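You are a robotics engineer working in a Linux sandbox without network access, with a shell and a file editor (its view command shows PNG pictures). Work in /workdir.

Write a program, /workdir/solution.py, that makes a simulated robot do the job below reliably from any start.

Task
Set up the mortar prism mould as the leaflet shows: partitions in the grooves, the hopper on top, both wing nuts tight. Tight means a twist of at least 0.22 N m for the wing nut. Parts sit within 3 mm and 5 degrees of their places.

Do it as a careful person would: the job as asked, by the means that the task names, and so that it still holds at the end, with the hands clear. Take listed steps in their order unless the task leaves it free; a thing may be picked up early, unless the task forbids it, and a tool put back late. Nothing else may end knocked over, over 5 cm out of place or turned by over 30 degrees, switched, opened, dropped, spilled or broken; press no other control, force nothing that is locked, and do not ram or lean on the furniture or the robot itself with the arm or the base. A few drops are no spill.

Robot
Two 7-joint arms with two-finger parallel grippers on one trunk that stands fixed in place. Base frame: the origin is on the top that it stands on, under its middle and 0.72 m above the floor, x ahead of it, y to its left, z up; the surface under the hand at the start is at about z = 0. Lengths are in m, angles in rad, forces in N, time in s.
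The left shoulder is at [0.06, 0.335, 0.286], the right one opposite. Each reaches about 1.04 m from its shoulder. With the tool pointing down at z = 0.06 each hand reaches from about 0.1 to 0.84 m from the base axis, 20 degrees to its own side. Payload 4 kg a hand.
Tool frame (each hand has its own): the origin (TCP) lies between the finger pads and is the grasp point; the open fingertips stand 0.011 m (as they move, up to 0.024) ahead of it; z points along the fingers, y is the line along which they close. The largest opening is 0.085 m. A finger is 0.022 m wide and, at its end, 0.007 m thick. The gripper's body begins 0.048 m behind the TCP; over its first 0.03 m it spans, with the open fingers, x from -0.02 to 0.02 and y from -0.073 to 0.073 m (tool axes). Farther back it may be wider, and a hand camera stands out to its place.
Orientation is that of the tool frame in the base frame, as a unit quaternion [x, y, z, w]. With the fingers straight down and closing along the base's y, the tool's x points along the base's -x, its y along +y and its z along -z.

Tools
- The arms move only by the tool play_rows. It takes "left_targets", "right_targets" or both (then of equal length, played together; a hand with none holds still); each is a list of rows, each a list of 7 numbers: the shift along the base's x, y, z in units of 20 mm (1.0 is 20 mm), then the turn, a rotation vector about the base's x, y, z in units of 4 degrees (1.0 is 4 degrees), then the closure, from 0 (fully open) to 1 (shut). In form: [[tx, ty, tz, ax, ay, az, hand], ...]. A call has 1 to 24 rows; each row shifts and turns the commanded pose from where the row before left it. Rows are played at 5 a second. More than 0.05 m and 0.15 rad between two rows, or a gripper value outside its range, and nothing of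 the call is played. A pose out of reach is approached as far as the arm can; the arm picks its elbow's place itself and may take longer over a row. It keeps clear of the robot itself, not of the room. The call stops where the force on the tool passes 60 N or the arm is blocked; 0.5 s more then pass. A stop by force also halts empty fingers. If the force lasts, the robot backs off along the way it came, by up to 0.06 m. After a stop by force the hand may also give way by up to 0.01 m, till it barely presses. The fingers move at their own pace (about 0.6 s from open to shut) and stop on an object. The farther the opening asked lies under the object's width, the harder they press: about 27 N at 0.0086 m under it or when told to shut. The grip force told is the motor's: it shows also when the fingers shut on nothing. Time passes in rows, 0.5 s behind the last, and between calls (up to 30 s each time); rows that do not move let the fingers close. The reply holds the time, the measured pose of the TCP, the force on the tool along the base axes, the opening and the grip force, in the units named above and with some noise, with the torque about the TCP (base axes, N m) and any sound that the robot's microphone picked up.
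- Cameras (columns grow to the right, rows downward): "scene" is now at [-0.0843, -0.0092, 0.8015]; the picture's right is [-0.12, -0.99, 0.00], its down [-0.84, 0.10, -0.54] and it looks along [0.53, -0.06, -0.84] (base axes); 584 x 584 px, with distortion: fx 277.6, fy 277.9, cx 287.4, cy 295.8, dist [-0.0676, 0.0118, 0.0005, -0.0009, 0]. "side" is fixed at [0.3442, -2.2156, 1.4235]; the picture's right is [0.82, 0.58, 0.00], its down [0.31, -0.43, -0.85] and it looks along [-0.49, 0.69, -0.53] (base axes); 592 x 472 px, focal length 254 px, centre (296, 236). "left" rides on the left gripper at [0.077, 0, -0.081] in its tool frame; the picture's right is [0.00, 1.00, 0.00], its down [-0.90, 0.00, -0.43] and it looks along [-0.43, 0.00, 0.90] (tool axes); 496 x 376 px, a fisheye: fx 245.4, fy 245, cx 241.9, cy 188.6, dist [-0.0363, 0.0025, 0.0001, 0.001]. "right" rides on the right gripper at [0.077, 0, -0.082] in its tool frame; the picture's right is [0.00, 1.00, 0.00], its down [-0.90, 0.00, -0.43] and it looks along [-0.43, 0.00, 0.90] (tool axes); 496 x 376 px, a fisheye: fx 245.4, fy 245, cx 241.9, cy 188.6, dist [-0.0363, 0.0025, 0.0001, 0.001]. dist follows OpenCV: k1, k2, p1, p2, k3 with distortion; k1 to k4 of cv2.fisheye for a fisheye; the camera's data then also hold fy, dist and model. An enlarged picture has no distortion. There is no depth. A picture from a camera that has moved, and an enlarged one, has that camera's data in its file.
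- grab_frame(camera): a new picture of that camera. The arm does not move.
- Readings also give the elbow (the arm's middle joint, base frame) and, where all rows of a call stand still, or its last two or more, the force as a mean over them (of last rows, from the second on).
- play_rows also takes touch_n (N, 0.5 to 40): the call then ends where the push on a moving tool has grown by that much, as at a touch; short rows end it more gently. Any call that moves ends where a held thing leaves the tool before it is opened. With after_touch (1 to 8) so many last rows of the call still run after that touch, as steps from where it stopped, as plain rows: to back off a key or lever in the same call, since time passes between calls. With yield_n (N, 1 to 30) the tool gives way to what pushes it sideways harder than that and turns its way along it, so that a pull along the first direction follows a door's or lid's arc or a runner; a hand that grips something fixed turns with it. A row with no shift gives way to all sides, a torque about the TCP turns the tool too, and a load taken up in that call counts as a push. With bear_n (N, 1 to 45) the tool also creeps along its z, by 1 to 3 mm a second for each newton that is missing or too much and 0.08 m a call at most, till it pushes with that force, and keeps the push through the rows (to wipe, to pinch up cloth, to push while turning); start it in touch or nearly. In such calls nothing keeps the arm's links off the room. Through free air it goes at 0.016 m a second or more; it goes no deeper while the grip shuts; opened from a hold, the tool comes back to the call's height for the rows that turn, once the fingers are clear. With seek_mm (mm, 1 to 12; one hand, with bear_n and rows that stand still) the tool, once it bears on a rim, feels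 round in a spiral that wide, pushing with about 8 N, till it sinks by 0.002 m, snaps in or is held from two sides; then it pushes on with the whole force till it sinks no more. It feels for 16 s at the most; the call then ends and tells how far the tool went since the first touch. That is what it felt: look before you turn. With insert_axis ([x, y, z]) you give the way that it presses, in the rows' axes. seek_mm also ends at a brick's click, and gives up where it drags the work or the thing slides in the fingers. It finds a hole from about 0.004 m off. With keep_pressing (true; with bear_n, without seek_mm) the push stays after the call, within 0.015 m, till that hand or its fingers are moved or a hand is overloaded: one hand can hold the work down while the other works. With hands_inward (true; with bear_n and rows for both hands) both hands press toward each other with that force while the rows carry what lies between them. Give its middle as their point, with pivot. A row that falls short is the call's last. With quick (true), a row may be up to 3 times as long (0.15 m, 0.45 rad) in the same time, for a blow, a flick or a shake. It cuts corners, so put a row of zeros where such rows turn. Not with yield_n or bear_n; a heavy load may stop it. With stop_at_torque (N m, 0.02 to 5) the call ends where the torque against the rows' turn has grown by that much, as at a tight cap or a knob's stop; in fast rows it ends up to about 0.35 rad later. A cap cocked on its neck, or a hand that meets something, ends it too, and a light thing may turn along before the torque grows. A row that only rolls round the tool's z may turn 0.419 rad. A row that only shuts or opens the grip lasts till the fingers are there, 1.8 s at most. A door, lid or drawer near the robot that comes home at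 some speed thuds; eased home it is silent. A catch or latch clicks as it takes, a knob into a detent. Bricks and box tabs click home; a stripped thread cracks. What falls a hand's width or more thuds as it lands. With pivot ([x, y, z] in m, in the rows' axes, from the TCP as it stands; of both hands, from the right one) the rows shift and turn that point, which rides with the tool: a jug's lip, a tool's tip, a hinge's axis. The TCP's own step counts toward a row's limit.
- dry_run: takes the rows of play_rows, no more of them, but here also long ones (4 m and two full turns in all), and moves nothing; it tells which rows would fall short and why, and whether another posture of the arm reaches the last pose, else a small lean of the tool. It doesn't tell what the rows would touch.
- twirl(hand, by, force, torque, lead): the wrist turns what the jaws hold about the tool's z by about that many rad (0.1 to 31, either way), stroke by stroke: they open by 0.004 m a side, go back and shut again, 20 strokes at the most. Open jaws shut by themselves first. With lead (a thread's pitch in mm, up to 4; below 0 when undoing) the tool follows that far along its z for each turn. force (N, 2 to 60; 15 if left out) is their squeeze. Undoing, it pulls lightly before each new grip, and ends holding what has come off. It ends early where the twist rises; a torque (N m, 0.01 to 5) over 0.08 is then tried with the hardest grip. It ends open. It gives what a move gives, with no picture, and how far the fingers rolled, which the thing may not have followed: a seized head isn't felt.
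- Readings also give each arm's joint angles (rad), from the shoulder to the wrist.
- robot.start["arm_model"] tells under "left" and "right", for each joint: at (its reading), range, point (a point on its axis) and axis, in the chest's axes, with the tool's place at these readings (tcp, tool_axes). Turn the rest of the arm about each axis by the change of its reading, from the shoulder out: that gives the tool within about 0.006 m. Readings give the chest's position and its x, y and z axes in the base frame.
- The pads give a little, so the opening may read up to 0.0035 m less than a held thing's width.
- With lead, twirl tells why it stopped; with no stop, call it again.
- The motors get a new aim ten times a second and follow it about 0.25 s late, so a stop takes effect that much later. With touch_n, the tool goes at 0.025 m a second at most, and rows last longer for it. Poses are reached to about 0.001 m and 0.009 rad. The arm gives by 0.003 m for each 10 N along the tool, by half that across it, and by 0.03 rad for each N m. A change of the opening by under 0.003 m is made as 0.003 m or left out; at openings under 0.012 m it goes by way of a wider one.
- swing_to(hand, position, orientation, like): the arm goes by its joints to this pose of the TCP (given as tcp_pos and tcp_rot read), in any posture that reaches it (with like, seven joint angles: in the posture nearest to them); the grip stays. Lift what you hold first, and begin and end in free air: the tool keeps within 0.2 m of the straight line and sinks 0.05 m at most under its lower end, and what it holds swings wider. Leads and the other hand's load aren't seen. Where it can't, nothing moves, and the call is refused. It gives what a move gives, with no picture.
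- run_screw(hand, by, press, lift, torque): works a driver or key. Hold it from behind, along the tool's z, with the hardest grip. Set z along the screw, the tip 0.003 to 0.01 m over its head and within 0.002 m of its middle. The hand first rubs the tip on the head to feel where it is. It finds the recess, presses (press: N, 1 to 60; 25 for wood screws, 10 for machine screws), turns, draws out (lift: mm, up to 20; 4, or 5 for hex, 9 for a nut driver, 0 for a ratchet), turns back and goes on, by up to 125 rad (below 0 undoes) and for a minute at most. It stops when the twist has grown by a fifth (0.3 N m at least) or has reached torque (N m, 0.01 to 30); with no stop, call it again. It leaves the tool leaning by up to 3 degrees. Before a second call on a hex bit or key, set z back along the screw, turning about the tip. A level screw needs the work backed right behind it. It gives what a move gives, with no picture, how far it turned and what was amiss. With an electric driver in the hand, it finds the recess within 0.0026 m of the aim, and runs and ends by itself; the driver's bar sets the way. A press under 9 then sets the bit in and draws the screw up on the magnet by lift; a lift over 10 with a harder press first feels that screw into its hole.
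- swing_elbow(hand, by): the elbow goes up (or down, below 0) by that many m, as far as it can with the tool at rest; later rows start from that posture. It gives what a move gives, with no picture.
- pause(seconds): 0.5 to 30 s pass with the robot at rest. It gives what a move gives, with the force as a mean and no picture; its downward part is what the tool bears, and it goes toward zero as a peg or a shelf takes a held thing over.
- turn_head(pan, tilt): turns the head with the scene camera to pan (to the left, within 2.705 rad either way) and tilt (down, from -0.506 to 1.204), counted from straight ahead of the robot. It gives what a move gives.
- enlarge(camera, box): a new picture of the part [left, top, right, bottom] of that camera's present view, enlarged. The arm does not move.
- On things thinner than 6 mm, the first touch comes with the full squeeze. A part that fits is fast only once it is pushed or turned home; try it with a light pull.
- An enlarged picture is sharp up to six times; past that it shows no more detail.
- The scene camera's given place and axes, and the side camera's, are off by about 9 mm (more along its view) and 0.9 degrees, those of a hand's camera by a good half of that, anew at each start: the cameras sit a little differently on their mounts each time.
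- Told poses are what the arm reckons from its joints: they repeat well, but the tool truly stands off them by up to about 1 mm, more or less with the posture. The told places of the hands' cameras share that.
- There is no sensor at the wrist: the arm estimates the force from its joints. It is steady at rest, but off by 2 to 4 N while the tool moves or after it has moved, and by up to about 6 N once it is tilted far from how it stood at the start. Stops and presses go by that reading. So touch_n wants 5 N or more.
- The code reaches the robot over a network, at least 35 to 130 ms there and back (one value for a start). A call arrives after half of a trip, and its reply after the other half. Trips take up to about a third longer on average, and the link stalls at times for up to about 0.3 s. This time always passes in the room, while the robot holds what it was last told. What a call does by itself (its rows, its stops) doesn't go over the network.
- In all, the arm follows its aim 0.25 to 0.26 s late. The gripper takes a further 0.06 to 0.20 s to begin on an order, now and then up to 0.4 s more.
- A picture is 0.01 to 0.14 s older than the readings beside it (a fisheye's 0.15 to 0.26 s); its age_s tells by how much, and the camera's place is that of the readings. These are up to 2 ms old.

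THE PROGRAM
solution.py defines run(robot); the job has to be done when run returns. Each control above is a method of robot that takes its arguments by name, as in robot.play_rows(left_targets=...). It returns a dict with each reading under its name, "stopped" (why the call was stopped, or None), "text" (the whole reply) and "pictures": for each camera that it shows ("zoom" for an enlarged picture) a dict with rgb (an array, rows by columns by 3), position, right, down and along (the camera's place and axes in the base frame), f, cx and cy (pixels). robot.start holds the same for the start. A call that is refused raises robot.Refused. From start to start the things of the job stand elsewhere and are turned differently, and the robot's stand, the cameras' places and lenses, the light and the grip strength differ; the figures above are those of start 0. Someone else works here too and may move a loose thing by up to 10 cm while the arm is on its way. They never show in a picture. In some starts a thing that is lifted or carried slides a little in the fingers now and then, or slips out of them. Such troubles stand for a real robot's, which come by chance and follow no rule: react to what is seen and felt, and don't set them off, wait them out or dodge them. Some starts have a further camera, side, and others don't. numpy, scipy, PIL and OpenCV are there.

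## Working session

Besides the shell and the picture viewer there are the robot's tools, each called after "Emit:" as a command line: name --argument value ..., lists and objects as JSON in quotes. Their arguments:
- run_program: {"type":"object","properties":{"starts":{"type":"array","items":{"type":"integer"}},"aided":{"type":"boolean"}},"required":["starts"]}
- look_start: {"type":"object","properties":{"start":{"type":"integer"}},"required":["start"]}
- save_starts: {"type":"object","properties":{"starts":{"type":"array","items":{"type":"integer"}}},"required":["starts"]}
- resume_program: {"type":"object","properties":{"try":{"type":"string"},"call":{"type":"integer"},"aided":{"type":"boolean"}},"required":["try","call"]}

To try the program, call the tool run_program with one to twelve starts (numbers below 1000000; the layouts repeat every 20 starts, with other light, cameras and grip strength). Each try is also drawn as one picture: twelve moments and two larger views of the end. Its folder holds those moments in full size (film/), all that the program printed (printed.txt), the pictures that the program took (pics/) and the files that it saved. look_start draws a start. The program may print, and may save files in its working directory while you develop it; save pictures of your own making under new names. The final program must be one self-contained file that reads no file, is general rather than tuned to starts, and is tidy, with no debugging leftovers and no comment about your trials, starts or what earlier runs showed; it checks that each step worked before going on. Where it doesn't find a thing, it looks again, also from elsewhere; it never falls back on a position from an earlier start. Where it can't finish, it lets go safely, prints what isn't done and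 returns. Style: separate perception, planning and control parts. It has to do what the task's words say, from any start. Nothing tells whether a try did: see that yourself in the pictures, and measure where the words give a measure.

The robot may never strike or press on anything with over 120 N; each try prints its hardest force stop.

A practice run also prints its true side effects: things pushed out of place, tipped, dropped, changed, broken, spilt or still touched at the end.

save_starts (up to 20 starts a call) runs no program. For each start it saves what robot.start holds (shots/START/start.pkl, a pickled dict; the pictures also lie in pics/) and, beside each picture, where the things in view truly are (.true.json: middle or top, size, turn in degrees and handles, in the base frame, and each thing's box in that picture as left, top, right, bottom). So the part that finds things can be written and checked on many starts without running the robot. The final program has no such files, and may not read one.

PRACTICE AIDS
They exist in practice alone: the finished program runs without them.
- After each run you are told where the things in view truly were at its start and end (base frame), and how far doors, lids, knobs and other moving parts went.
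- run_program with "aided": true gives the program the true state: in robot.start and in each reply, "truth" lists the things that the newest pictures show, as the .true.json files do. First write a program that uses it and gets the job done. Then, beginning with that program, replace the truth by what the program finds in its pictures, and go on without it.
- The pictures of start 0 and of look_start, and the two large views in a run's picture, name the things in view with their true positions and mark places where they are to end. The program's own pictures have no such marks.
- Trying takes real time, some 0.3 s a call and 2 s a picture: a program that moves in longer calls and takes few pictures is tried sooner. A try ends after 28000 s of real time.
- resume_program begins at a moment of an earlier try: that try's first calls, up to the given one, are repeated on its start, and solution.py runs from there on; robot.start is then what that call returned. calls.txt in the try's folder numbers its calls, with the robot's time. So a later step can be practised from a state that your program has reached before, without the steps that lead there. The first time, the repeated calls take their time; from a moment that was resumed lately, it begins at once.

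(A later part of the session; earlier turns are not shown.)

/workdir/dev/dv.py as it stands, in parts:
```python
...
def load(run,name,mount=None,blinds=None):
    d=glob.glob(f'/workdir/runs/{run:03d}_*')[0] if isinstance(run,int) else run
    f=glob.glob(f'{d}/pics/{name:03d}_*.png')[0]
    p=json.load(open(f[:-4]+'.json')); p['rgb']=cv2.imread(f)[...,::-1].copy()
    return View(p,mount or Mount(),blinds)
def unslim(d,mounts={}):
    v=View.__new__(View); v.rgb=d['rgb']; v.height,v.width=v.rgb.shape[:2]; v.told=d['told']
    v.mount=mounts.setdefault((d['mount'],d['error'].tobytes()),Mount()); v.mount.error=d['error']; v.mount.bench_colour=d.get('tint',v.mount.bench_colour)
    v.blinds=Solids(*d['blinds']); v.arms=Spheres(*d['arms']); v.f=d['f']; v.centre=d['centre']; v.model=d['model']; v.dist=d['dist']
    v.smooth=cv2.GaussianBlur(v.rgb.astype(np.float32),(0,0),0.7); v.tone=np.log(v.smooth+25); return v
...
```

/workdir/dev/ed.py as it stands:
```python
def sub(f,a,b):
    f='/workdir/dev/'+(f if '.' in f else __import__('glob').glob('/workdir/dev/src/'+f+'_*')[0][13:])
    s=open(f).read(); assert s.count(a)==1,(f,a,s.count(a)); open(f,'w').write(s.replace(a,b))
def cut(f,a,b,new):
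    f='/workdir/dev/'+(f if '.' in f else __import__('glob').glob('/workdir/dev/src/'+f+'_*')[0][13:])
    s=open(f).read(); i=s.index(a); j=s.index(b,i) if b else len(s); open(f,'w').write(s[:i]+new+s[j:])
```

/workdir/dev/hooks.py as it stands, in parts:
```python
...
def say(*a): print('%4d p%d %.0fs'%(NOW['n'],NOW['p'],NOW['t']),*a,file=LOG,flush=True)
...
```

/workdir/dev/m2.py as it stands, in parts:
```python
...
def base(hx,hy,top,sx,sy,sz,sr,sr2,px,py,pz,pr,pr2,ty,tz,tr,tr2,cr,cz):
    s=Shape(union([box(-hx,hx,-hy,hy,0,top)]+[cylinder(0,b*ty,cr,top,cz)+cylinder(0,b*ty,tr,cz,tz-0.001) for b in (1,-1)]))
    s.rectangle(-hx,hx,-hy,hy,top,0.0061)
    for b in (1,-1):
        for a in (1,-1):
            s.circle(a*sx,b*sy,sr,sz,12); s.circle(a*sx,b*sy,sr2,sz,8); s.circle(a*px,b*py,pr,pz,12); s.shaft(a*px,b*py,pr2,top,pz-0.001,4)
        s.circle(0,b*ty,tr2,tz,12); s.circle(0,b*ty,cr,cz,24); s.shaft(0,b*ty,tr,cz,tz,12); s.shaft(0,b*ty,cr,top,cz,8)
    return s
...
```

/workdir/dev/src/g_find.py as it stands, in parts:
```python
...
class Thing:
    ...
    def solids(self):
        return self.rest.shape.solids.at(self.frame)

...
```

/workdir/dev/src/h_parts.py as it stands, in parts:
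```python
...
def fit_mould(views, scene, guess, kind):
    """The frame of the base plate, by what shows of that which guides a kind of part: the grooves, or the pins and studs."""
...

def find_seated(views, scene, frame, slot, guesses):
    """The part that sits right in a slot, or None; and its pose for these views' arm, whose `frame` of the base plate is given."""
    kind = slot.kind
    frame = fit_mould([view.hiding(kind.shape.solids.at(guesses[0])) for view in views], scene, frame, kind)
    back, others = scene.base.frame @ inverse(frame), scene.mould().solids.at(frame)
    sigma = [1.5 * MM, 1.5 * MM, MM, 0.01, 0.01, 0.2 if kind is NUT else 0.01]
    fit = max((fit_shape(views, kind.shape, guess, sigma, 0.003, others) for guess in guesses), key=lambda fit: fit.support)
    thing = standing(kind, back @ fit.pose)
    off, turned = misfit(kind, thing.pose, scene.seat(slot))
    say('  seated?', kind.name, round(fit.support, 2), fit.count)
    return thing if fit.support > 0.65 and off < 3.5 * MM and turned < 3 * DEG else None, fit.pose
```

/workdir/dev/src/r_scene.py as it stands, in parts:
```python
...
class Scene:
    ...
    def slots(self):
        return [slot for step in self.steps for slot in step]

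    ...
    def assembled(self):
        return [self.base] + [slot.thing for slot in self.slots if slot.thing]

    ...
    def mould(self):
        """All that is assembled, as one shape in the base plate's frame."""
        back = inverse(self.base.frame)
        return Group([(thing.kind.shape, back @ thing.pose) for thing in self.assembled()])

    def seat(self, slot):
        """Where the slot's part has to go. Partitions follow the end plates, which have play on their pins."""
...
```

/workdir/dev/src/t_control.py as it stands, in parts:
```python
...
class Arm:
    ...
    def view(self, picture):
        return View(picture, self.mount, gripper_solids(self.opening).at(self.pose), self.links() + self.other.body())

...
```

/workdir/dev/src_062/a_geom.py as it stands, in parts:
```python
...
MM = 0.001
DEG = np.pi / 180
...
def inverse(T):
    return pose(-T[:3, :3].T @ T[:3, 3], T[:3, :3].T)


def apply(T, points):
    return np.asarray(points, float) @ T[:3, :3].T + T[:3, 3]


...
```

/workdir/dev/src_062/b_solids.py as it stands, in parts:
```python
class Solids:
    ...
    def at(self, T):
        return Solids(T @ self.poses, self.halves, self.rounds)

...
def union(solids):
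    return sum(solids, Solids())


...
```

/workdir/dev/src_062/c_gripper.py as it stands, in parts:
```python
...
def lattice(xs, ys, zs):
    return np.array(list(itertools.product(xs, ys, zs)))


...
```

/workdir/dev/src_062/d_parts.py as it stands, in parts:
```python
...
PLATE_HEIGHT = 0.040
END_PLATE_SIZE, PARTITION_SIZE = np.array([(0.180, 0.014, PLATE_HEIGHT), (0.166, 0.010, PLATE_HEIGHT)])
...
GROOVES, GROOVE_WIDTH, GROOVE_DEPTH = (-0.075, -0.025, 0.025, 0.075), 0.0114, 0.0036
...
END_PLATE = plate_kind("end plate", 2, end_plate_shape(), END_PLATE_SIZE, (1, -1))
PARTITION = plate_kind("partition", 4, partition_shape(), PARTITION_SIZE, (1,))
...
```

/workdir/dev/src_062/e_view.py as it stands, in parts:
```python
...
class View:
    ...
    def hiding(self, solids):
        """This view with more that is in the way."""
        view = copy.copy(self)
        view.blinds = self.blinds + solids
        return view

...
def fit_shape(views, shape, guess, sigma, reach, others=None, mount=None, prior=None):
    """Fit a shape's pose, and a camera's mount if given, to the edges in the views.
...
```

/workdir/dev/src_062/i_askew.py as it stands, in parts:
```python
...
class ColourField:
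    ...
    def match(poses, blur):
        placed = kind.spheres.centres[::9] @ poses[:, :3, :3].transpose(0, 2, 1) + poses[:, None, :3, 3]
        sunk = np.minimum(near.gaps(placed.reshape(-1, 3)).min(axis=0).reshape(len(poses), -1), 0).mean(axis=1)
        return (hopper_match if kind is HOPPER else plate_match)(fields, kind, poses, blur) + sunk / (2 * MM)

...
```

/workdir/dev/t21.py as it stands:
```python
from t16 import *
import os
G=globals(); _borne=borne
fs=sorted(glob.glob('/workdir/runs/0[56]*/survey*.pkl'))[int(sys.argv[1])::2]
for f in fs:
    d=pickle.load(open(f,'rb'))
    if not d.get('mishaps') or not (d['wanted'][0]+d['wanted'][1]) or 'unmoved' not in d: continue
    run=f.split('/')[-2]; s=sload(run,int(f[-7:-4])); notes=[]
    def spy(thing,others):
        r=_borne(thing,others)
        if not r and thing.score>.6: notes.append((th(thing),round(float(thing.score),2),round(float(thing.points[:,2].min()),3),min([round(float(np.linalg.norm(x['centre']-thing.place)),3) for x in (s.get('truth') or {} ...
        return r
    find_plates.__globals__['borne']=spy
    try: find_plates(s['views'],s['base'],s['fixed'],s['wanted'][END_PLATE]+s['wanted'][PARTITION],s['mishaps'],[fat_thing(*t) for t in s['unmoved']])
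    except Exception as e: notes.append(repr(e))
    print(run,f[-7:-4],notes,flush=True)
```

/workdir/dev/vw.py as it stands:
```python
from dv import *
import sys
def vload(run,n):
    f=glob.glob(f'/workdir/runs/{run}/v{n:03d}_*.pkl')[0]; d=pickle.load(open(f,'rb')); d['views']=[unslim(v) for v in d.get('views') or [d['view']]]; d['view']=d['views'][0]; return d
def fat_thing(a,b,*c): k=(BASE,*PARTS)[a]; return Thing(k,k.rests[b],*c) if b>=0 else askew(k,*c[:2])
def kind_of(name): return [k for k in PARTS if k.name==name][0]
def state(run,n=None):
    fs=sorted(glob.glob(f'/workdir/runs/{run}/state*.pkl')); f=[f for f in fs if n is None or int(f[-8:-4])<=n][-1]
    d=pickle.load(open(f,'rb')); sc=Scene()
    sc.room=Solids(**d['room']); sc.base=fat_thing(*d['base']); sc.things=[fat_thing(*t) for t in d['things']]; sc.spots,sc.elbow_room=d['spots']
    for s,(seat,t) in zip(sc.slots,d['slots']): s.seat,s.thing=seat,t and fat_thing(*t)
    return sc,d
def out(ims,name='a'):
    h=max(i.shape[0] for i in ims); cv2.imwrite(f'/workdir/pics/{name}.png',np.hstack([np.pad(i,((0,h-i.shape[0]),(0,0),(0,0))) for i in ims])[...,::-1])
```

View /workdir/pics/a.png

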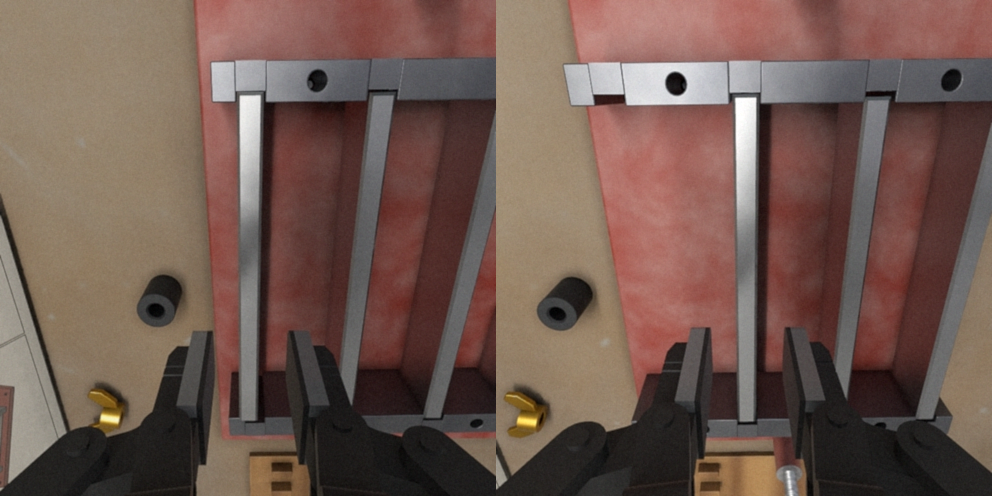

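```bash
cd /workdir/dev; export OMP_NUM_THREADS=1; python3 - <<'E'
from t16 import *
a=vload('065_start316',87); b=vload('065_start316',79); c=vload('065_start316',71)
z=lambda v:cv2.resize(np.clip(v['view'].rgb[350:460,195:305].astype(float)*1.5,0,255).astype(np.uint8),None,fx=4,fy=4,interpolation=cv2.INTER_CUBIC)
out([z(a),z(b),z(c)])
E
sed -n 146,175p ../runs/065_start316/log.txt | cut -c1-160; cat src/e_view.py
```

```text
 429 p87 659s   seated? partition 0.9 157
 429 p87 659s ----
 436 p88 672s  see hopper upright (0.2766 -0.3419 0.0003) -4 s0.98 was [ 2.4  0.4 -1.9  0.  -0.3  0.2]
 436 p88 672s PLAN right slot pitch-12 roll0 bite18 open72 c1.5
 441 p88 679s   grasp w=0.0562 29.6
 444 p88 683s INJECT hopper 4 15 [ 284.9 -302.9  122.8    0.6   -1.7    9.9]
 447 p88 686s SETBACK Lost('the hopper slipped out of the jaws')
 450 p88 693s    elbow off [-0.0291  0.0087  0.0454] [-1.21  1.29 -2.07  1.99  1.09  1.88  2.21] [-1.28  1.18 -1.96  1.98  1.04  1.74  2.31]
 503 p104 755s   ease [ 0.6 -0.1  0.5  2.   0.   1.2 -0.1]
 504 p104 760s   swing left [0.3333 0.3081 0.2792] [ 1.7  0.3  2.   2.  -0.3  1.3  0.4]
 504 p104 760s   mould [ 0.3 -0.2 -0.1 -0.   0.   0. ] 
 504 p104 760s   misfit hopper [ 0.0551  0.2067 -4.9888] 1.0
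 504 p104 760s   seated? hopper 0.41 893
 504 p104 760s survey hopper askew (0.2880 -0.3046 0.0075) -0 s0.86; sleeve upright (0.5100 0.1322 0.0125) 0 s0.82; sleeve upright (0.4650 -0.0653 0.0130) -0 s0
 504 p104 760s   TRUE partition plate [0.411, -0.094, 0.036] 89.0 1 ('upright', array([-1.,  2., -5.]))
 504 p104 760s   TRUE grooved end plate [0.334, -0.005, 0.032] 91.0 1 ('upright', array([ 0.,  0., -0.]))
 504 p104 760s ----
 508 p105 773s  see hopper askew (0.2868 -0.3042 0.0069) -0 s0.99 was [-1.2  0.3 -0.6 -0.2 -0.5 -0.2]
 508 p105 773s PLAN right slot pitch-12 roll-5 bite18 open72 c1.6
 513 p105 781s   grasp w=0.0562 29.1
 520 p106 789s   held [-0.1  0.4 -0.2 -0.3  0.3  0. ] 0.94 309
 523 p107 791s   held [-0.1 -0.1  0.3  0.1 -0.  -0. ] 0.96 309
 523 p107 791s   mould [ 0.8  0.6 -0.1  0.   0.   0. ] 
 525 p107 796s   lowered [ 0.3 -0.5  0.6 -0.2 -0.1  0.1] [ 0.  -0.9 -0.9]
 530 p108 799s   mould [ 0.7  0.4  0.1 -0.   0.1  0. ] 
 530 p108 799s   misfit hopper [0.6527 0.1872 0.4142] 0.1
 530 p108 799s   seated? hopper 0.97 412
 530 p108 799s ----
 535 p109 806s  see sleeve upright (0.4629 -0.0661 0.0130) 0 s0.97 was [-2.1 -0.7  0.  -0.  -0.   0. ]
 535 p109 806s PLAN right slot pitch0 roll0 bite16 open38 c1.3


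# ======================================================================
# Perception: pictures, and fitting a shape's edges to them
# ======================================================================


class Mount:
    """How a camera truly sits, as a correction to its told pose, and the colour that it gives the bench top."""

    def __init__(self):
        self.error, self.bench_colour = np.eye(4), None


class View:
    """One picture with its camera. `blinds` (solids) and `arms` (spheres) are the robot in it."""

    def __init__(self, picture, mount, blinds=None, arms=None):
        self.rgb = np.asarray(picture["rgb"])
        self.height, self.width = self.rgb.shape[:2]
        axes = np.array([picture["right"], picture["down"], picture["along"]]).T
        self.told = pose(picture["position"], Rotation.from_matrix(axes).as_matrix())
        self.mount = mount
        self.blinds, self.arms = blinds or Solids(), arms or Spheres()
        self.f = np.array([picture["f"], picture.get("fy", picture["f"])])
        self.centre = np.array([picture["cx"], picture["cy"]])
        self.model, self.dist = picture.get("model"), picture.get("dist")
        if self.model is None:
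            self.centre = self.centre - 0.5
        self.smooth = cv2.GaussianBlur(self.rgb.astype(np.float32), (0, 0), 0.7)
        self.tone = np.log(self.smooth + 25)

    @property
    def camera(self):
        return self.told @ self.mount.error

    @property
    def eye(self):
        return self.camera[:3, 3]

    def colours(self):
        return Colours(self)

    def clear(self):
        """The pixels that show the room and not the robot."""
        hidden = silhouette(self.project(self.blinds.corners()), (self.height, self.width))
        away = np.linalg.norm(self.arms.centres - self.eye, axis=1)
        ahead = (self.arms.centres - self.eye) @ self.camera[:3, 2]
        for pixel, radius, reach, depth in zip(self.project(self.arms.centres), self.arms.radii, away, ahead):
            if depth > 0.3 * reach:
                size = self.f[0] * radius / reach * (reach / depth) ** (0.5 if self.model == "fisheye" else 1.5)
                cv2.circle(hidden, (int(pixel[0]), int(pixel[1])), int(size), 1, -1)
        hidden = cv2.dilate(hidden, disc(int(0.025 * self.f[0])))
        return self.inside(np.moveaxis(np.indices(hidden.shape)[::-1], 0, 2)) & (hidden == 0)

    def hiding(self, solids):
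        """This view with more that is in the way."""
        view = copy.copy(self)
        view.blinds = self.blinds + solids
        return view

    def project(self, points, camera=None):
        p = apply(inverse(self.camera if camera is None else camera), points)
        if self.model == "fisheye":
            radius = np.maximum(np.hypot(p[..., 0], p[..., 1]), 1e-9)
            angle = np.arctan2(radius, p[..., 2])
            bent = angle * np.polyval([*self.dist[::-1], 1], angle ** 2)
            flat = p[..., :2] * np.where(angle < 1.6, bent / radius, 1e4)[..., None]
        else:
            flat = p[..., :2] / np.maximum(p[..., 2:], 1e-4)
            if self.model == "radial":
                square = np.minimum((flat ** 2).sum(-1, keepdims=True), 3.0)
                flat = flat * (1 + square * (self.dist[0] + square * self.dist[1]))
        return self.centre + self.f * flat

    def locate(self, pixel, height):
        """The point at that height which shows at the pixel."""
        wanted = (np.asarray(pixel, float) - self.centre) / self.f
        flat = wanted.copy()
        for _ in range(12):
            shown = (self.project(np.r_[flat, 1.0], np.eye(4)) - self.centre) / self.f
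            flat += (wanted - shown) * (1 + flat @ flat * (self.model == "fisheye")) ** 0.7
        ray = self.camera[:3, :3] @ np.r_[flat, 1.0]
        return self.eye + ray * (height - self.eye[2]) / min(ray[2], -0.05)

    def inside(self, pixels, border=2):
        inside = ((pixels > border) & (pixels < (self.width - 1 - border, self.height - 1 - border))).all(-1)
        if self.model == "fisheye":
            inside &= np.linalg.norm(pixels - self.centre, axis=-1) < 0.97 * self.f[0]
        return inside

    def sees(self, points, others=None):
        """Which of the points are in the picture and not hidden."""
        seen = self.inside(self.project(points))
        screens = self.blinds if others is None else self.blinds + others
        seen[seen] = ~screens.hide(points[seen], self.eye)
        return seen


def disc(radius):
    return cv2.getStructuringElement(cv2.MORPH_ELLIPSE, (2 * radius + 1,) * 2)


def silhouette(pieces, size):
    """A mask of the convex pieces, each given by the pixels of its corners."""
    mask = np.zeros(size, np.uint8)
    for corners in (np.clip(pieces, -4000, 4000) * 8).astype(np.int32):
        cv2.fillConvexPoly(mask, cv2.convexHull(corners), 1, shift=3)
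    return mask


def sample(image, pixels):
    """The image at a two-dimensional array of pixel places."""
    pixels = np.clip(pixels, -9, 9999).astype(np.float32)
    return cv2.remap(image, pixels[..., 0], pixels[..., 1], cv2.INTER_LINEAR, borderMode=cv2.BORDER_REPLICATE)


class EdgeProfiles:
    """The picture's edge strength across each visible edge point of a shape."""

    STEPS = np.arange(-20, 21)

    def __init__(self, view, shape, T, reach, others):
        rows = shape.edges(apply(inverse(T), view.eye))
        screens = shape.solids.grown(-0.3 * MM).at(T) + others.grown(0.5 * MM)
        rows = rows[view.sees(apply(T, rows[:, :3]), screens)]
        self.points, tangents, self.outward, spread = np.split(rows[:, :12], 4, axis=1)
        self.weights = rows[:, 12]
        self.view, self.count = view, len(rows)
        if not self.count:
            return
        placed = apply(T, self.points)
        self.pixels = view.project(placed)
        along = unit(view.project(apply(T, self.points + 0.1 * MM * tangents)) - self.pixels)
        self.normals = along[:, ::-1] * (1, -1)
        self.scale = view.f[0] / np.maximum(apply(inverse(view.camera), placed)[:, 2], 0.02)
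        stride = np.maximum(reach * self.scale / 14, 0.5)
        self.offsets = stride[:, None] * self.STEPS
        across = self.pixels[:, None] + self.offsets[..., None] * self.normals[:, None]
        span = np.maximum(stride, 1.0)[:, None, None] * self.normals[:, None]

        def contrast(at):
            slope = sum(sample(view.tone, at + span + side * along[:, None])
                        - sample(view.tone, at - span + side * along[:, None]) for side in (-1.5, 0, 1.5)) / 3
            return np.sqrt((slope ** 2).mean(axis=2))

        apart = (view.project(apply(T, self.points + spread)) - self.pixels)[:, None]
        strength = np.sqrt(contrast(across + apart) * contrast(across - apart)) if spread.any() else contrast(across)
        before, after = np.roll(strength, 1, axis=1), np.roll(strength, -1, axis=1)
        peak = (strength > before) & (strength >= after) & view.inside(across)
        peak[:, [0, -1]] = False
        bend = np.minimum(before - 2 * strength + after, -1e-6)
        self.offsets = self.offsets + peak * stride[:, None] * 0.5 * (before - after) / bend
        self.peaks = peak * strength ** 2 / (strength ** 2 + 0.07 ** 2) * (0.5 + 0.5 * np.minimum(strength / 0.4, 1))

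    def shifts(self, T, swell, camera=None):
        """How far, in pixels, each edge point moves across its edge under another pose."""
        points = apply(T, self.points + swell * self.outward)
        return ((self.view.project(points, camera) - self.pixels) * self.normals).sum(1)


class Fit:
    """A fitted pose, the share of its edges that the pictures show, and its uncertainty."""

    def __init__(self, T, support=0.0, count=0, sigma=np.full(6, np.inf)):
        self.pose, self.support, self.count, self.sigma = T, support, count, sigma


def fit_shape(views, shape, guess, sigma, reach, others=None, mount=None, prior=None):
    """Fit a shape's pose, and a camera's mount if given, to the edges in the views.

    The pose may leave `prior` (the guess by default) by about `sigma`: three shifts and three
    turns in its own frame. Edges are sought as far as `reach` from their guessed places. Bevels
    and glare make a thing look a little thinner or thicker, so that swell is fitted too.
    """
    others = Solids() if others is None else others
    prior = guess if prior is None else prior
    sigma = np.array([*sigma, *([5 * MM] * 3 + [0.7 * DEG] * 3 if mount else []), 0.3 * MM])
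    poses = [inverse(prior) @ guess] + ([mount.error] if mount else [])
    x = np.concatenate([np.r_[T[:3, 3], Rotation.from_matrix(T[:3, :3]).as_rotvec()] for T in poses] + [[0.0]])

    def shifts(profiles, x):
        T = prior @ small_motion(x)
        error = small_motion(x[6:]) if mount else None
        return np.concatenate([p.shifts(T, x[-1], p.view.told @ error if p.view.mount is mount else None)
                               for p in profiles])

    for window in (reach, max(reach / 2.5, 0.6 * MM), 0.5 * MM):
        profiles = [EdgeProfiles(v, shape, prior @ small_motion(x), window, others) for v in views]
        profiles = [p for p in profiles if p.count]
        if not profiles:
            return Fit(guess)
        now = shifts(profiles, x)
        J = np.stack([(shifts(profiles, x + step) - now) / 1e-5 for step in 1e-5 * np.eye(len(x))], axis=1)
        offsets, peaks, scale, weights = (np.concatenate([getattr(p, name) for p in profiles])
                                          for name in ("offsets", "peaks", "scale", "weights"))
        offsets = offsets - now[:, None]
        noise = np.hypot(0.5, 0.15 * MM * scale)
        change = np.zeros(len(x))
        for width in np.geomspace(0.7 * window, 0.25 * window, 8):
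            spread = np.hypot(noise, width * scale)
            likely = peaks * np.exp(-0.5 * ((offsets - (J @ change)[:, None]) / spread[:, None]) ** 2)
            total = likely.sum(1)
            target = (likely * offsets).sum(1) / np.maximum(total, 1e-9)
            trust = weights * total / (total + 0.15) / spread ** 2 / 4
            normal = (J.T * trust) @ J + np.diag(sigma ** -2.0)
            change = np.linalg.solve(normal, J.T @ (trust * target) - x / sigma ** 2)
        x = x + change
        if mount:
            mount.error = small_motion(x[6:])
    close = np.abs(offsets - (J @ change)[:, None]) < 2.2 * noise[:, None]
    support = np.average(np.minimum((peaks * close).max(1) / 0.4, 1), weights=weights)
    return Fit(prior @ small_motion(x), float(support), len(weights), np.sqrt(np.diag(np.linalg.inv(normal)))[:6])
```

View /workdir/pics/a.png

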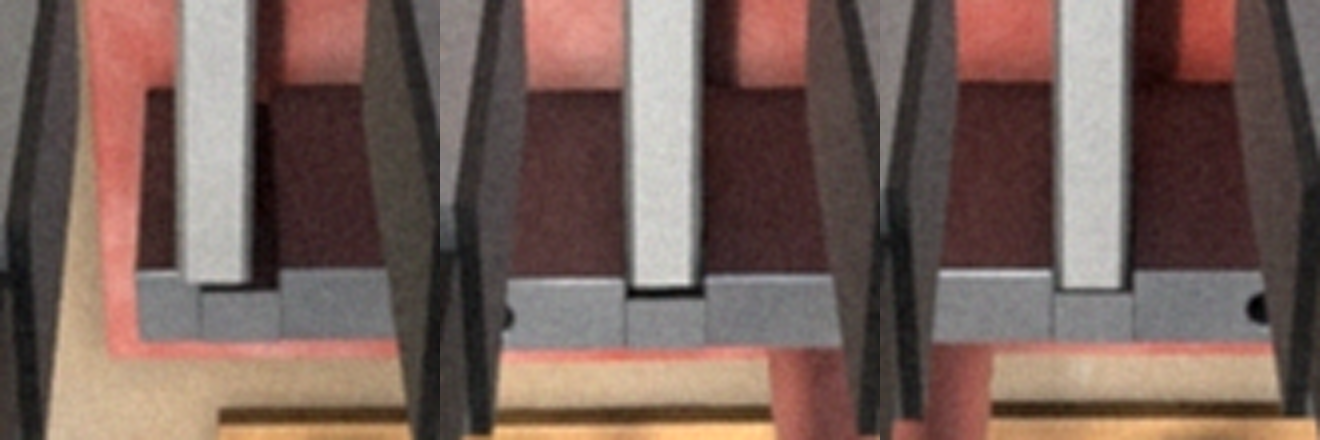

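```bash
cd /workdir/dev; export OMP_NUM_THREADS=1; cat src/r_scene.py | sed -n 1,140p; cat /tmp/b0 /tmp/b1 | grep -v '\[\]$' | cut -c1-260; pgrep -f t21.py
```

```text
# ======================================================================
# Planning: the scene, the leaflet's steps, and ways to hold each part
# ======================================================================

BENCH = box(-1, 2, -2, 2, -1, 0)
HALF_TURN = turn(Z, np.pi)
TIPPING_TILT = 33 * DEG


class Slot:
    """A part's place in the base plate's frame. From `depth` above it the part can touch the mould."""

    def __init__(self, kind, seat, depth):
        self.kind, self.seat, self.depth = kind, seat, depth
        self.thing, self.tight = None, False

    @property
    def done(self):
        return bool(self.thing) and (self.tight or self.kind is not NUT)

    @property
    def gap(self):
        """How far a nut on its stud is above its sleeve."""
        return self.thing.pose[2, 3] - SLEEVE_TOP


def leaflet_steps():
    plates, rim = BASE_TOP + PLATE_HEIGHT / 2, BASE_TOP + PLATE_HEIGHT
    ears = rim + EAR_THICKNESS
    return [[Slot(END_PLATE, turn(Z, yaw) @ shift(0, -PIN_Y, plates), PIN_TOP - BASE_TOP) for yaw in (0, np.pi)],
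            [Slot(PARTITION, flat_pose(x, 0, plates, np.pi / 2), PLATE_HEIGHT) for x in GROOVES],
            [Slot(HOPPER, flat_pose(0, 0, rim, np.pi / 2), STUD_TOP - rim)],
            [Slot(SLEEVE, shift(0, y, ears + SLEEVE_HEIGHT / 2), STUD_TOP - ears) for y in (-STUD_Y, STUD_Y)],
            [Slot(NUT, shift(0, y, STUD_TOP - 4 * MM), 4 * MM) for y in (-STUD_Y, STUD_Y)]]


class Scene:
    """What is known of the room, the base plate, the loose parts and those set in their slots."""

    def __init__(self):
        self.walls, self.room, self.base, self.things = {}, Solids(), None, []
        self.steps, self.failures, self.mishaps = leaflet_steps(), [], []
        self.spots, self.elbow_room = np.empty((0, 3)), np.empty(0)

    @property
    def slots(self):
        return [slot for step in self.steps for slot in step]

    def map_room(self, bench, margin):
        """Take the walls and leaflets from a map of the bench. A wall that it does not show stays where it was seen."""
        self.walls.update(bench.walls())
        walls = union(self.walls.values())
        self.room = (walls + bench.leaflets(walls)).grown(margin)

    def vacant(self, kind):
        return [slot for slot in self.slots if slot.kind is kind and not slot.thing]

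    def open_slots(self):
        """The unfinished slots of the leaflet's first unfinished step."""
        return next(filter(None, ([slot for slot in step if not slot.done] for step in self.steps)), [])

    def assembled(self):
        return [self.base] + [slot.thing for slot in self.slots if slot.thing]

    def wanted(self):
        return {kind: len(self.vacant(kind)) for kind in PARTS}

    def fixed(self):
        return self.room + union(thing.solids for thing in self.assembled())

    def obstacles(self, without=None):
        return self.fixed() + union(thing.solids for thing in self.things if thing is not without)

    def mould(self):
        """All that is assembled, as one shape in the base plate's frame."""
        back = inverse(self.base.frame)
        return Group([(thing.kind.shape, back @ thing.pose) for thing in self.assembled()])

    def seat(self, slot):
        """Where the slot's part has to go. Partitions follow the end plates, which have play on their pins."""
        seat = self.base.frame @ slot.seat
        if slot.kind is PARTITION:
            ends = []
            for plate in (other.thing for other in self.steps[0]):
                grooves = apply(plate.pose, [(x, 0, 0) for x in GROOVES])
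                ends.append(grooves[np.linalg.norm(grooves - seat[:3, 3], axis=1).argmin()])
            way = ends[1] - ends[0]
            seat = flat_pose(*np.mean(ends, axis=0)[:2], seat[2, 3], np.arctan2(way[1], way[0]))
        return seat

    def way_round(self, start, end):
        """Places to pass between two others, so that a small part is not carried over the mould's open cells."""
        cells = box(-0.1, 0.1, -0.105, 0.105, -1, 1).at(self.base.frame)
        corners = apply(self.base.frame, lattice([-0.125, 0.125], [-0.135, 0.135], [0]))
        ways = [np.array([start, *via, end]) * (1, 1, 0) for count in range(3) for via in itertools.permutations(corners, count)]
        ways = [way for way in ways if not any(cells.hide(b[None], a)[0] for a, b in zip(way, way[1:]))]
        return min(ways, key=lambda way: np.linalg.norm(np.diff(way, axis=0), axis=1).sum(), default=[])[1:-1]

    def bare_round(self, points):
        """How far the bare bench top reaches round the points, at the least."""
        nearest = np.linalg.norm(self.spots[:, None, :2] - points[::1 + len(points) // 40, :2], axis=2).argmin(axis=0)
        return self.elbow_room[nearest].min()

    def bareness(self, place):
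        """How far the bare bench top reaches round the spots near a place, on average."""
        return self.elbow_room[np.linalg.norm(self.spots[:, :2] - place[:2], axis=1) < 0.06].mean()

    def replace(self, thing, other=None):
        self.things = [t for t in self.things if t is not thing] + [other] * bool(other)

    def supposing(self, thing, other):
        """This scene with one loose thing put in another's stead."""
        scene = copy.copy(self)
        scene.replace(thing, other)
        return scene

    def when_due(self, kind):
        """This scene as it will be when the turn of that kind of part has come."""
        scene = copy.copy(self)
        scene.steps = [[copy.copy(slot) for slot in step] for step in self.steps]
        for slot in itertools.takewhile(lambda slot: slot.kind is not kind, scene.slots):
            slot.thing = slot.thing or standing(slot.kind, scene.seat(slot))
            scene.things = [thing for thing in scene.things if thing.kind is not slot.kind]
        return scene


def standing(kind, part):
    """The thing for an upright part at that pose."""
    rest = kind.rests[0]
    frame = part @ inverse(rest.lay)
    return Thing(kind, rest, frame, 1.0, frame[2, 3] - rest.height)


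def symmetries(kind, flips=False):
    """The turns that leave a part looking the same; with `flips`, also those that stand it on its head."""
    count = {END_PLATE: 1, SLEEVE: 12}.get(kind, 2)
    turns = [turn(Z, 2 * np.pi * i / count) for i in range(count)]
    return turns + [S @ turn(Y, np.pi) for S in turns if flips and kind not in (HOPPER, NUT)]
18407
18409
```

```bash
cd /workdir/dev; export OMP_NUM_THREADS=1; cat > t22.py <<'E'
from t16 import *
import re,os
def cases(pat):
    for f in sorted(glob.glob(f'/workdir/runs/{pat}/v*_seated[2-5].pkl')):
        run=f.split('/')[-2]; p=int(f.split('/')[-1][1:4]); k=int(f[-5])
        L=open(f'/workdir/runs/{run}/log.txt').read().split('\n')
        m=[i for i,l in enumerate(L) if re.match(r' *\d+ p%d .*seated\? partition'%p,l)]
        if not m or not any('pushed' in l for l in L[max(m[0]-5,0):m[0]]): continue
        n=int(L[m[0]].split()[0]); sc,_=state(run,n-1)
        d=pickle.load(open(f,'rb')); d['views']=[unslim(v) for v in d['views']]
        yield run,p,sc,sc.slots[k],d
if __name__=='__main__':
  for run,p,sc,slot,d in cases(sys.argv[1]):
    views,guesses=d['views'],d['guesses']; kind=PARTITION; slot.thing=None
    hid=[view.hiding(kind.shape.solids.at(guesses[0])) for view in views]
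    frame=fit_mould(hid,sc,d['frame'],kind)
    back,others=sc.base.frame@inverse(frame),sc.mould().solids.at(frame)
    sigma=[1.5*MM,1.5*MM,MM,.01,.01,.01]
    fit=max((fit_shape(views,kind.shape,g,sigma,.003,others) for g in guesses),key=lambda f:f.support)
    ends=apply(fit.pose,[(-.083,0,.02),(.083,0,.02)])
    a=apply(inverse(sc.seat(slot))@back,ends)[:,1]
    b=[]
    for s in sc.steps[0]:
        T=inverse(back)@s.thing.pose
        ft=fit_shape(hid,END_PLATE.shape,T,[MM,MM,.3*MM,.01,.002,.005],.002,union(t.solids.at(inverse(back)) for t in sc.assembled() if t is not s.thing))
        loc=apply(inverse(ft.pose),ends); e=loc[np.abs(loc[:,1]).argmin()]
        b.append(min((e[0]-g for g in GROOVES),key=abs))
    print(run,p,'%.2f'%fit.support,(a*1e3).round(1),(np.array(b)*1e3).round(1),'%.1f %.1f'%(np.abs(a).max()*1e3,np.abs(b).max()*1e3),flush=True)
E
timeout 500 python3 t22.py '065*' > /tmp/s65; sort -k1 /tmp/s65 | awk '{print $NF, $(NF-1), $0}' | sort -rn | head -12 | cut -c1-120; wc -l /tmp/s65
```

```text
3.5 1.7 065_start316 87 0.90 [-1.7  0.1] [-0.1 -3.5] 1.7 3.5
2.9 1.8 065_start317 72 0.99 [1.8 0. ] [-2.9 -0.4] 1.8 2.9
1.0 0.6 065_start318 126 0.99 [-0.1 -0.6] [ 0.6 -1. ] 0.6 1.0
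0.9 0.7 065_start317 96 1.00 [0.7 0.1] [-0.9 -0.1] 0.7 0.9
0.8 0.7 065_start317 112 0.99 [-0.1 -0.7] [ 0.7 -0.8] 0.7 0.8
0.8 0.6 065_start319 80 0.99 [ 0.6 -0.1] [-0.1  0.8] 0.6 0.8
0.8 0.5 065_start309 159 1.00 [-0.2  0.5] [-0.8 -0.5] 0.5 0.8
0.7 0.8 065_start316 79 0.99 [0.8 0.6] [-0.7 -0.4] 0.8 0.7
0.7 0.7 065_start307 64 0.99 [0.7 0.5] [-0.6  0.7] 0.7 0.7
0.7 0.5 065_start313 45 0.99 [-0.5 -0. ] [ 0.1 -0.7] 0.5 0.7
0.7 0.2 065_start314 97 1.00 [ 0.1 -0.2] [-0.7 -0.3] 0.2 0.7
0.6 1.3 065_start314 108 0.99 [0.7 1.3] [-0.5  0.6] 1.3 0.6
41 /tmp/s65
```

```bash
cd /workdir/dev; export OMP_NUM_THREADS=1; (timeout 560 python3 t22.py '06[34]*' > /tmp/s64 &) ; cat src/v_survey.py src/y_job.py
```

```text
# ======================================================================
# Control: travelling and surveying
# ======================================================================

PARK_OFFSET = 0.4
VANTAGES = ((0.0, 0.28), (0.07, 0.24), (0.03, 0.2))


def downward(x, y, z, yaw):
    """The tool pointing down; at yaw 0 its camera is on the side of the base's +x."""
    return flat_pose(x, y, z, yaw) @ DOWN


class Cell:
    """The two arms and the scene that they work in."""

    def __init__(self, robot):
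        self.link, self.scene = Link(robot), Scene()
        self.left, self.right = self.arms = Arm(self.link, "left"), Arm(self.link, "right")
        self.left.other, self.right.other = self.right, self.left
        self.vantages = itertools.cycle(VANTAGES)

    def router(self, arm):
        return Router(arm.kinematics, BENCH + self.scene.obstacles(), arm.other.body(), arm.hand())

    def ease(self, arm):
        """Swing the elbow back where it has wandered to an awkward place."""
        joints = self.router(arm).easier_posture(arm.joints, arm.pose)
        if joints is not None:
            say('  ease',arm.joints.round(1))
            with contextlib.suppress(Refused):
                arm.swing(arm.pose, joints)

    def go(self, arm, goals, then=()):
        """Travel to one of the goals, from which the arm can go on through `then`."""
        router = self.router(arm)

        def still_clear(poses):
            return router.follows(arm.joints, poses) is not None

        def swing(T, joints):
            try:
                return arm.swing(T, joints)
            except Refused:
                say('   refused',arm.joints.round(1),joints.round(1))
                router.futile.append(np.array([arm.joints, joints]))
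                return False

        def make_room():
            """Try what may open a route. Returns whether there was anything left to try."""
            if arm.free_elbow():
                return True
            way_out = router.way_out(arm.joints, arm.pose)
            say('   narrow or way out',bool(way_out))
            if way_out:
                arm.travel(way_out, still_clear)
            return bool(way_out) or router.narrow()

        for _ in range(12):
            route = router.best_route(arm.joints, arm.pose, goals, then)
            if not route and make_room():
                continue
            if not route:
                break
            predicted(router, arm, route)
            if (arm.travel(route.before, still_clear) and all(swing(*ends) for ends in route.swings)
                    and arm.travel(route.after, still_clear)):
                if router.follows(arm.joints, [arm.pose], then) is not None:
                    predicted(router, arm)
                    return
                router.futile.append(np.array([arm.joints] * 2))
            say('   replan', arm.joints)
        raise Blocked(f"the {arm.side} arm finds no clear way")

    def hover(self, arm, x, y, z, yaw):
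        """Bring the tool to about that place, pointing down, and let it come to rest."""
        inward = -np.sign(y - self.scene.base.place[1])
        self.go(arm, [downward(x + dx, y + inward * dy, z, yaw + turned * DEG)
                      for dy in (0, 0.04, 0.08) for dx in (0, 0.05) for turned in (0, -15, 15, -30, 30)])
        arm.rest(1)

    def park(self, arm):
        """Take the arm well aside of the base plate."""
        x, y, _ = self.scene.base.place
        aside = np.sign(arm.kinematics.shoulder[1])
        if aside * (arm.pose[1, 3] - y) < PARK_OFFSET - 0.09 or arm.pose[2, 3] < 0.23:
            self.hover(arm, x, y + aside * PARK_OFFSET, 0.28, 0)
        self.ease(arm)
        arm.parked_body = arm.body()

    def first_look(self):
        """Find the walls and the base plate, roughly, in the pictures of the start; failing that, with the head turned."""
        pictures = self.link.robot.start["pictures"]
        views, robot = [arm.view(pictures[arm.side]) for arm in self.arms], self.left.body() + self.right.body()
        for pan in (None, 0.3, -0.4, 0.7):
            if pan:
                self.link.call("turn_head", pan=pan, tilt=1.0)
                pictures = self.link.call("grab_frame", camera="scene")["pictures"]
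            views.append(View(pictures["scene"], Mount(), None, robot))
            bases = [poses[0] for view in views for poses in find_by_colour(view, BASE)]
            if bases:
                base = max(bases, key=lambda thing: thing.score)
                base.frame = flat_pose(*base.place, wrap(yaw_of(base.frame), np.pi))
                self.scene.base = base
                return self.scene.map_room(BenchMap(views), 0.01)
        raise Setback("the base plate is not found")

    def calibrate(self, arm):
        """Fit the camera's mount, and the base plate, to three close views of the plate."""
        base, views = self.scene.base, []
        for yaw in (np.pi, np.pi / 2, 0):
            self.hover(arm, *base.place[:2], 0.19, yaw)
            views.append(arm.look(base.points, margin=20))
        found = [poses[0] for view in views for poses in find_by_colour(view, BASE) if poses[0].score > 0.85]
        if found:
            yaw = np.mean([wrap(yaw_of(thing.frame), np.pi) for thing in found])
            base.frame = flat_pose(*np.mean([thing.place for thing in found], axis=0), yaw)
        for reach in (0.008, 0.003):
            base = base.fitted(views, reach, mount=arm.mount)
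        if base.score < 0.5:
            raise Setback("the base plate does not show clearly")
        self.scene.base, arm.base_frame = base, base.frame

    def note_seated(self, arm, views):
        """Note the parts that sit in their slots already, as one may that slipped out of the jaws over it."""
        scene = self.scene
        for step in scene.steps:
            for slot in (slot for slot in step if not slot.thing):
                seat = arm.base_frame @ inverse(scene.base.frame) @ scene.seat(slot)
                guesses = [seat] if slot.kind is not NUT else [
                    lifted(seat, -share * NUT_TRAVEL) @ turn(Z, yaw * DEG) for share in (0, 0.5, 1) for yaw in range(0, 180, 20)]
                slot.thing, _ = find_seated(views, scene, arm.base_frame, slot, guesses)
            if not all(slot.thing for slot in step):
                return

    def survey(self):
        """Look over the whole bench with both hands' cameras, from other places each time, and list the loose parts."""
        scene, views, close = self.scene, [], {arm: [] for arm in self.arms}
        ahead, height = next(self.vantages)
        for arm, steps in ((self.right, (-0.38, -0.19, 0)), (self.left, (0.4, 0.2, 0))):
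            self.park(arm.other)
            for yaw, order in ((np.pi, steps), (0, steps[::-1])):
                for step in order:
                    self.hover(arm, scene.base.place[0] + ahead, scene.base.place[1] + step, height, yaw)
                    views.append(arm.look_around())
                    if step == 0 and arm.base_frame is not None:
                        close[arm].append(arm.look(scene.base.points))
                if arm.base_frame is None:
                    self.calibrate(arm)
        self.park(self.left)
        self.note_seated(self.left, close[self.left])
        bench = BenchMap(views)
        if not len(scene.spots):
            scene.map_room(bench, 0.005)
        plates = [thing for thing in scene.things if thing.kind in THICKNESS]
        unmoved = [plate for plate in plates if still_there(views, plate)]
        scene.mishaps += [plate.place for plate in plates if plate not in unmoved]
        scene.things = find_parts(views, scene.base, scene.fixed(), scene.wanted(), scene.mishaps, unmoved)
        scene.spots, scene.elbow_room = bench.elbow_room(union(t.solids for t in scene.things if t.kind.colour))


# ======================================================================
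# The job
# ======================================================================

MOST_MOVES, MOST_SETBACKS_IN_A_ROW = 120, 10


class Job:
    """Follows the leaflet step by step, and takes up a step again where it went wrong."""

    def __init__(self, robot):
        self.fitter = Fitter(robot)
        self.scene, self.arms = self.fitter.scene, self.fitter.arms
        self.surveyed = False

    @contextlib.contextmanager
    def attempting(self, plan):
        """Note a plan that goes wrong, so that another is preferred next time."""
        try:
            yield
        except Setback:
            self.scene.failures.append(plan)
            self.scene.mishaps += [plan.thing.place, plan.arm.pose[:3, 3]]
            raise

    def closer_looks(self, things):
        """Each of the things as a closer look shows it, if a hand can get there."""
        for thing in things:
            with contextlib.suppress(Blocked):
                yield self.fitter.look_closer(thing)

    def move(self, things, choose):
        plan = choose(things, self.arms)
        if not plan:
            self.scene.mishaps += [thing.place for thing in (self.scene.base, *things)]
            plan = next(filter(None, (choose([thing], self.arms) for thing in self.closer_looks(things))), None)
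        if not plan:
            raise Lost("no part for this step can be found and taken")
        with self.attempting(plan):
            plan = self.fitter.line_up(plan, lambda thing, arms: choose([thing], arms))
            try:
                if plan:
                    self.fitter.perform(plan)
            except Jammed:
                if not self.loosen(plan.thing):
                    raise

    def loosen(self, thing):
        """Take a plate that is jammed or hemmed in by an end, and work it loose. Returns whether an end could be taken."""
        for plan in Planner(self.scene, self.arms).loosenings(thing):
            with contextlib.suppress(Jammed):
                self.fitter.park(plan.arm.other)
                self.fitter.take_hold(plan)
            if plan.arm.held:
                self.fitter.work_loose(plan)
                return True
        return False

    def onward(self, things, arms):
        """The next move toward a slot. Parts that have fallen go first, unless they have thwarted several plans."""
        planner = Planner(self.scene, arms)
        fallen = [thing for thing in things if (fallen_plate(thing) or thing.ground > RACK_HEIGHT)
                  and sum(distance(plan.thing.frame, thing.frame) < 0.04 for plan in self.scene.failures) < 4]
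        return (planner.next_move(fallen, self.arms)
                or planner.next_move([thing for thing in things if thing not in fallen], self.arms))

    def aside(self, things, arms):
        return Planner(self.scene, arms).next_move(things, self.arms, early=True)

    def clear_the_way(self):
        """Small parts that the finished mould would wall in are first laid where they can be taken."""
        due = self.scene.open_slots()[0].kind
        for thing in [thing for thing in self.scene.things if thing.kind in SMALL_PARTS and thing.kind is not due]:
            if not Planner(self.scene.when_due(thing.kind), self.arms).graspable(thing, 2.5) and self.aside([thing], self.arms):
                self.move([thing], self.aside)

    def tighten(self):
        """Work on the higher of the nuts that are not tight."""
        slot = max(self.scene.open_slots(), key=lambda slot: slot.gap)
        plan = Planner(self.scene, self.arms).tightening(slot)
        if not plan:
            raise Lost("no way is found to turn a wing nut")
        with self.attempting(plan):
            self.fitter.screw_down(plan, next(other for other in self.scene.steps[-1] if other is not slot))

    def advance(self):
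        """Make one move toward the leaflet's next step."""
        if not self.scene.base:
            return self.fitter.first_look()
        for arm in self.arms:
            if arm.held:
                self.scene.mishaps.append(arm.pose[:3, 3])
                return self.fitter.let_go(arm)
        if not self.surveyed:
            self.fitter.survey()
            self.surveyed = True
            return self.clear_the_way()
        if all(slot.thing for slot in self.scene.slots):
            return self.tighten()
        kind = self.scene.open_slots()[0].kind
        return self.move([thing for thing in self.scene.things if thing.kind is kind], self.onward)

    def work(self):
        setbacks = 0
        for _ in range(MOST_MOVES):
            done = sum(slot.done for slot in self.scene.slots)
            try:
                self.advance()
            except Setback as setback:
                say('SETBACK', repr(setback))
                print(f"Setback: {setback}.")
                self.surveyed &= not isinstance(setback, Lost)
                setbacks += 1
            if sum(slot.done for slot in self.scene.slots) > done:
                setbacks = 0
            if not self.scene.open_slots() or setbacks >= MOST_SETBACKS_IN_A_ROW:
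                return

    def withdraw(self):
        for step, arm in itertools.product((self.fitter.let_go, self.fitter.park), self.arms) if self.scene.base else ():
            with contextlib.suppress(Setback):
                step(arm)

    def report(self):
        missing = [f"{slot.kind.name} not {'tight' if slot.thing else 'in place'}" for slot in self.scene.slots if not slot.done]
        print(f"Not done: {', '.join(missing)}." if missing else "The mould is set up and both wing nuts are tight.")


def run(robot):
    job = Job(robot)
    job.work()
    job.withdraw()
    job.report()
```

```bash
cd /workdir/dev; export OMP_NUM_THREADS=1; python3 - <<'E'
from ed import *
sub('h','''def find_seated(views''','''def beside_grooves(views, scene, frame, partition):
    """How far a partition's worse end is beside its groove. The end plates have play, so they are fitted anew."""
    views, move = [view.hiding(PARTITION.shape.solids.at(partition)) for view in views], frame @ inverse(scene.base.frame)
    ends, offsets = apply(partition, lattice([-PARTITION_SIZE[0] / 2, PARTITION_SIZE[0] / 2], [0], [PLATE_HEIGHT / 2])), []
    for plate in (slot.thing for slot in scene.steps[0]):
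        others = union(thing.solids.at(move) for thing in scene.assembled() if thing is not plate)
        fit = fit_shape(views, END_PLATE.shape, move @ plate.pose, [MM, MM, 0.3 * MM, 0.01, 0.002, 0.005], 0.002, others)
        end = min(apply(inverse(fit.pose), ends), key=lambda end: abs(end[1]))
        offsets.append(np.abs(end[0] - GROOVES).min())
    say('  beside',np.round(np.array(offsets)*1e3,1))
    return max(offsets)


def find_seated(views''')
sub('h','''    return thing if fit.support > 0.65 and off < 3.5 * MM and turned < 3 * DEG else None, fit.pose''','''    seated = (fit.support > 0.65 and off < 3.5 * MM and turned < 3 * DEG
              and (kind is not PARTITION or beside_grooves(views, scene, frame, fit.pose) < 1.9 * MM))
    return thing if seated else None, fit.pose''')
E
sleep 240; awk '{print $NF, $(NF-1), $0}' /tmp/s64 | sort -rn | head -8 | cut -c1-120; wc -l /tmp/s64;  cat /tmp/b0 /tmp/b1 | grep -v '\[\]$' | cut -c1-260; wc -l /tmp/b0 /tmp/b1; pgrep -f t21.py; cat dv.py | head -20
```

```text
2.4 2.6 064_start282 62 1.00 [-0.1 -2.6] [ 2.4 -0.8] 2.6 2.4
1.2 0.3 064_start281 59 1.00 [-0.3 -0.3] [ 0.1 -1.2] 0.3 1.2
0.9 0.9 064_start285 64 1.00 [0.9 0.8] [-0.1  0.9] 0.9 0.9
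0.8 0.9 064_start288 46 1.00 [0.6 0.9] [-0.6  0.8] 0.9 0.8
0.8 0.8 064_start288 38 0.99 [0.8 0.3] [-0.4  0.8] 0.8 0.8
0.8 0.7 064_start291 63 1.00 [0.2 0.7] [-0.8  0.2] 0.7 0.8
0.8 0.5 064_start284 49 1.00 [0.5 0.3] [-0.8 -0.1] 0.5 0.8
0.7 1.2 064_start291 105 0.98 [1.  1.2] [-0.7 -0.6] 1.2 0.7
48 /tmp/s64
065_start303 057 [('end plate askew (0.287 0.059 0.060) 1', 0.8, 0.04, 0.001)]
065_start303 089 [('end plate askew (0.287 0.058 0.060) 1', 0.75, 0.039, 0.001)]
065_start303 121 [('end plate askew (0.288 0.058 0.060) 1', 0.76, 0.039, 0.001), ('end plate askew (0.288 0.069 0.060) 1', 0.66, 0.039, 0.01)]
065_start303 157 [('end plate askew (0.287 0.058 0.060) 1', 0.81, 0.04, 0.001)]
065_start303 041 [('end plate askew (0.287 0.058 0.059) 1', 0.79, 0.039, 0.001)]
065_start303 073 [('end plate askew (0.287 0.058 0.060) 1', 0.72, 0.039, 0.001), ('end plate askew (0.288 0.068 0.061) 1', 0.64, 0.039, 0.009)]
065_start303 105 [('end plate askew (0.287 0.058 0.060) 1', 0.81, 0.039, 0.001), ('partition askew (0.282 0.060 0.077) -7', 0.65, 0.047, 0.018)]
065_start303 137 [('end plate askew (0.287 0.058 0.060) 1', 0.75, 0.039, 0.001)]
065_start303 173 [('end plate askew (0.287 0.057 0.061) 1', 0.7, 0.04, 0.002)]
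  31 /tmp/b0
  31 /tmp/b1
  62 total
import glob,pickle,json,time
exec(''.join(open(f).read() for f in sorted(glob.glob('/workdir/dev/src/[a-y]_*.py'))))
from util import start,truth,save,grid
np.set_printoptions(precision=4,suppress=True,linewidth=170)
def ortho(v,T,x0,x1,y0,y1,z=0,res=0.0005,gridstep=None):
    xs=np.arange(x0,x1,res); ys=np.arange(y1,y0,-res)
    P=np.stack(np.broadcast_arrays(xs[None,:],ys[:,None],z),-1)
    im=sample(v.rgb,v.project(apply(T,P))).copy()
    if gridstep:
        for x in np.arange(np.ceil(x0/gridstep),x1/gridstep)*gridstep:
            for y in np.arange(np.ceil(y0/gridstep),y1/gridstep)*gridstep:
                cv2.circle(im,(round((x-x0)/res),round((y1-y)/res)),1 if abs(x)>1e-6 and abs(y)>1e-6 else 2,(0,255,255),-1)
    return im
def draw(v,items,k=1,others=None):
    im=cv2.resize(v.rgb,None,fx=k,fy=k,interpolation=cv2.INTER_CUBIC)
    for sh,T in items:
        p=apply(T,sh.edges(apply(inverse(T),v.eye))[:,:3])
        s=v.sees(p,sh.solids.grown(-0.3*MM).at(T)+(others or Solids()))
        for u in (v.project(p[s])+0.5)*k-0.5: cv2.circle(im,tuple(np.round(u*16).astype(int)),8,(0,255,255),-1,cv2.LINE_AA,4)
    return im
```

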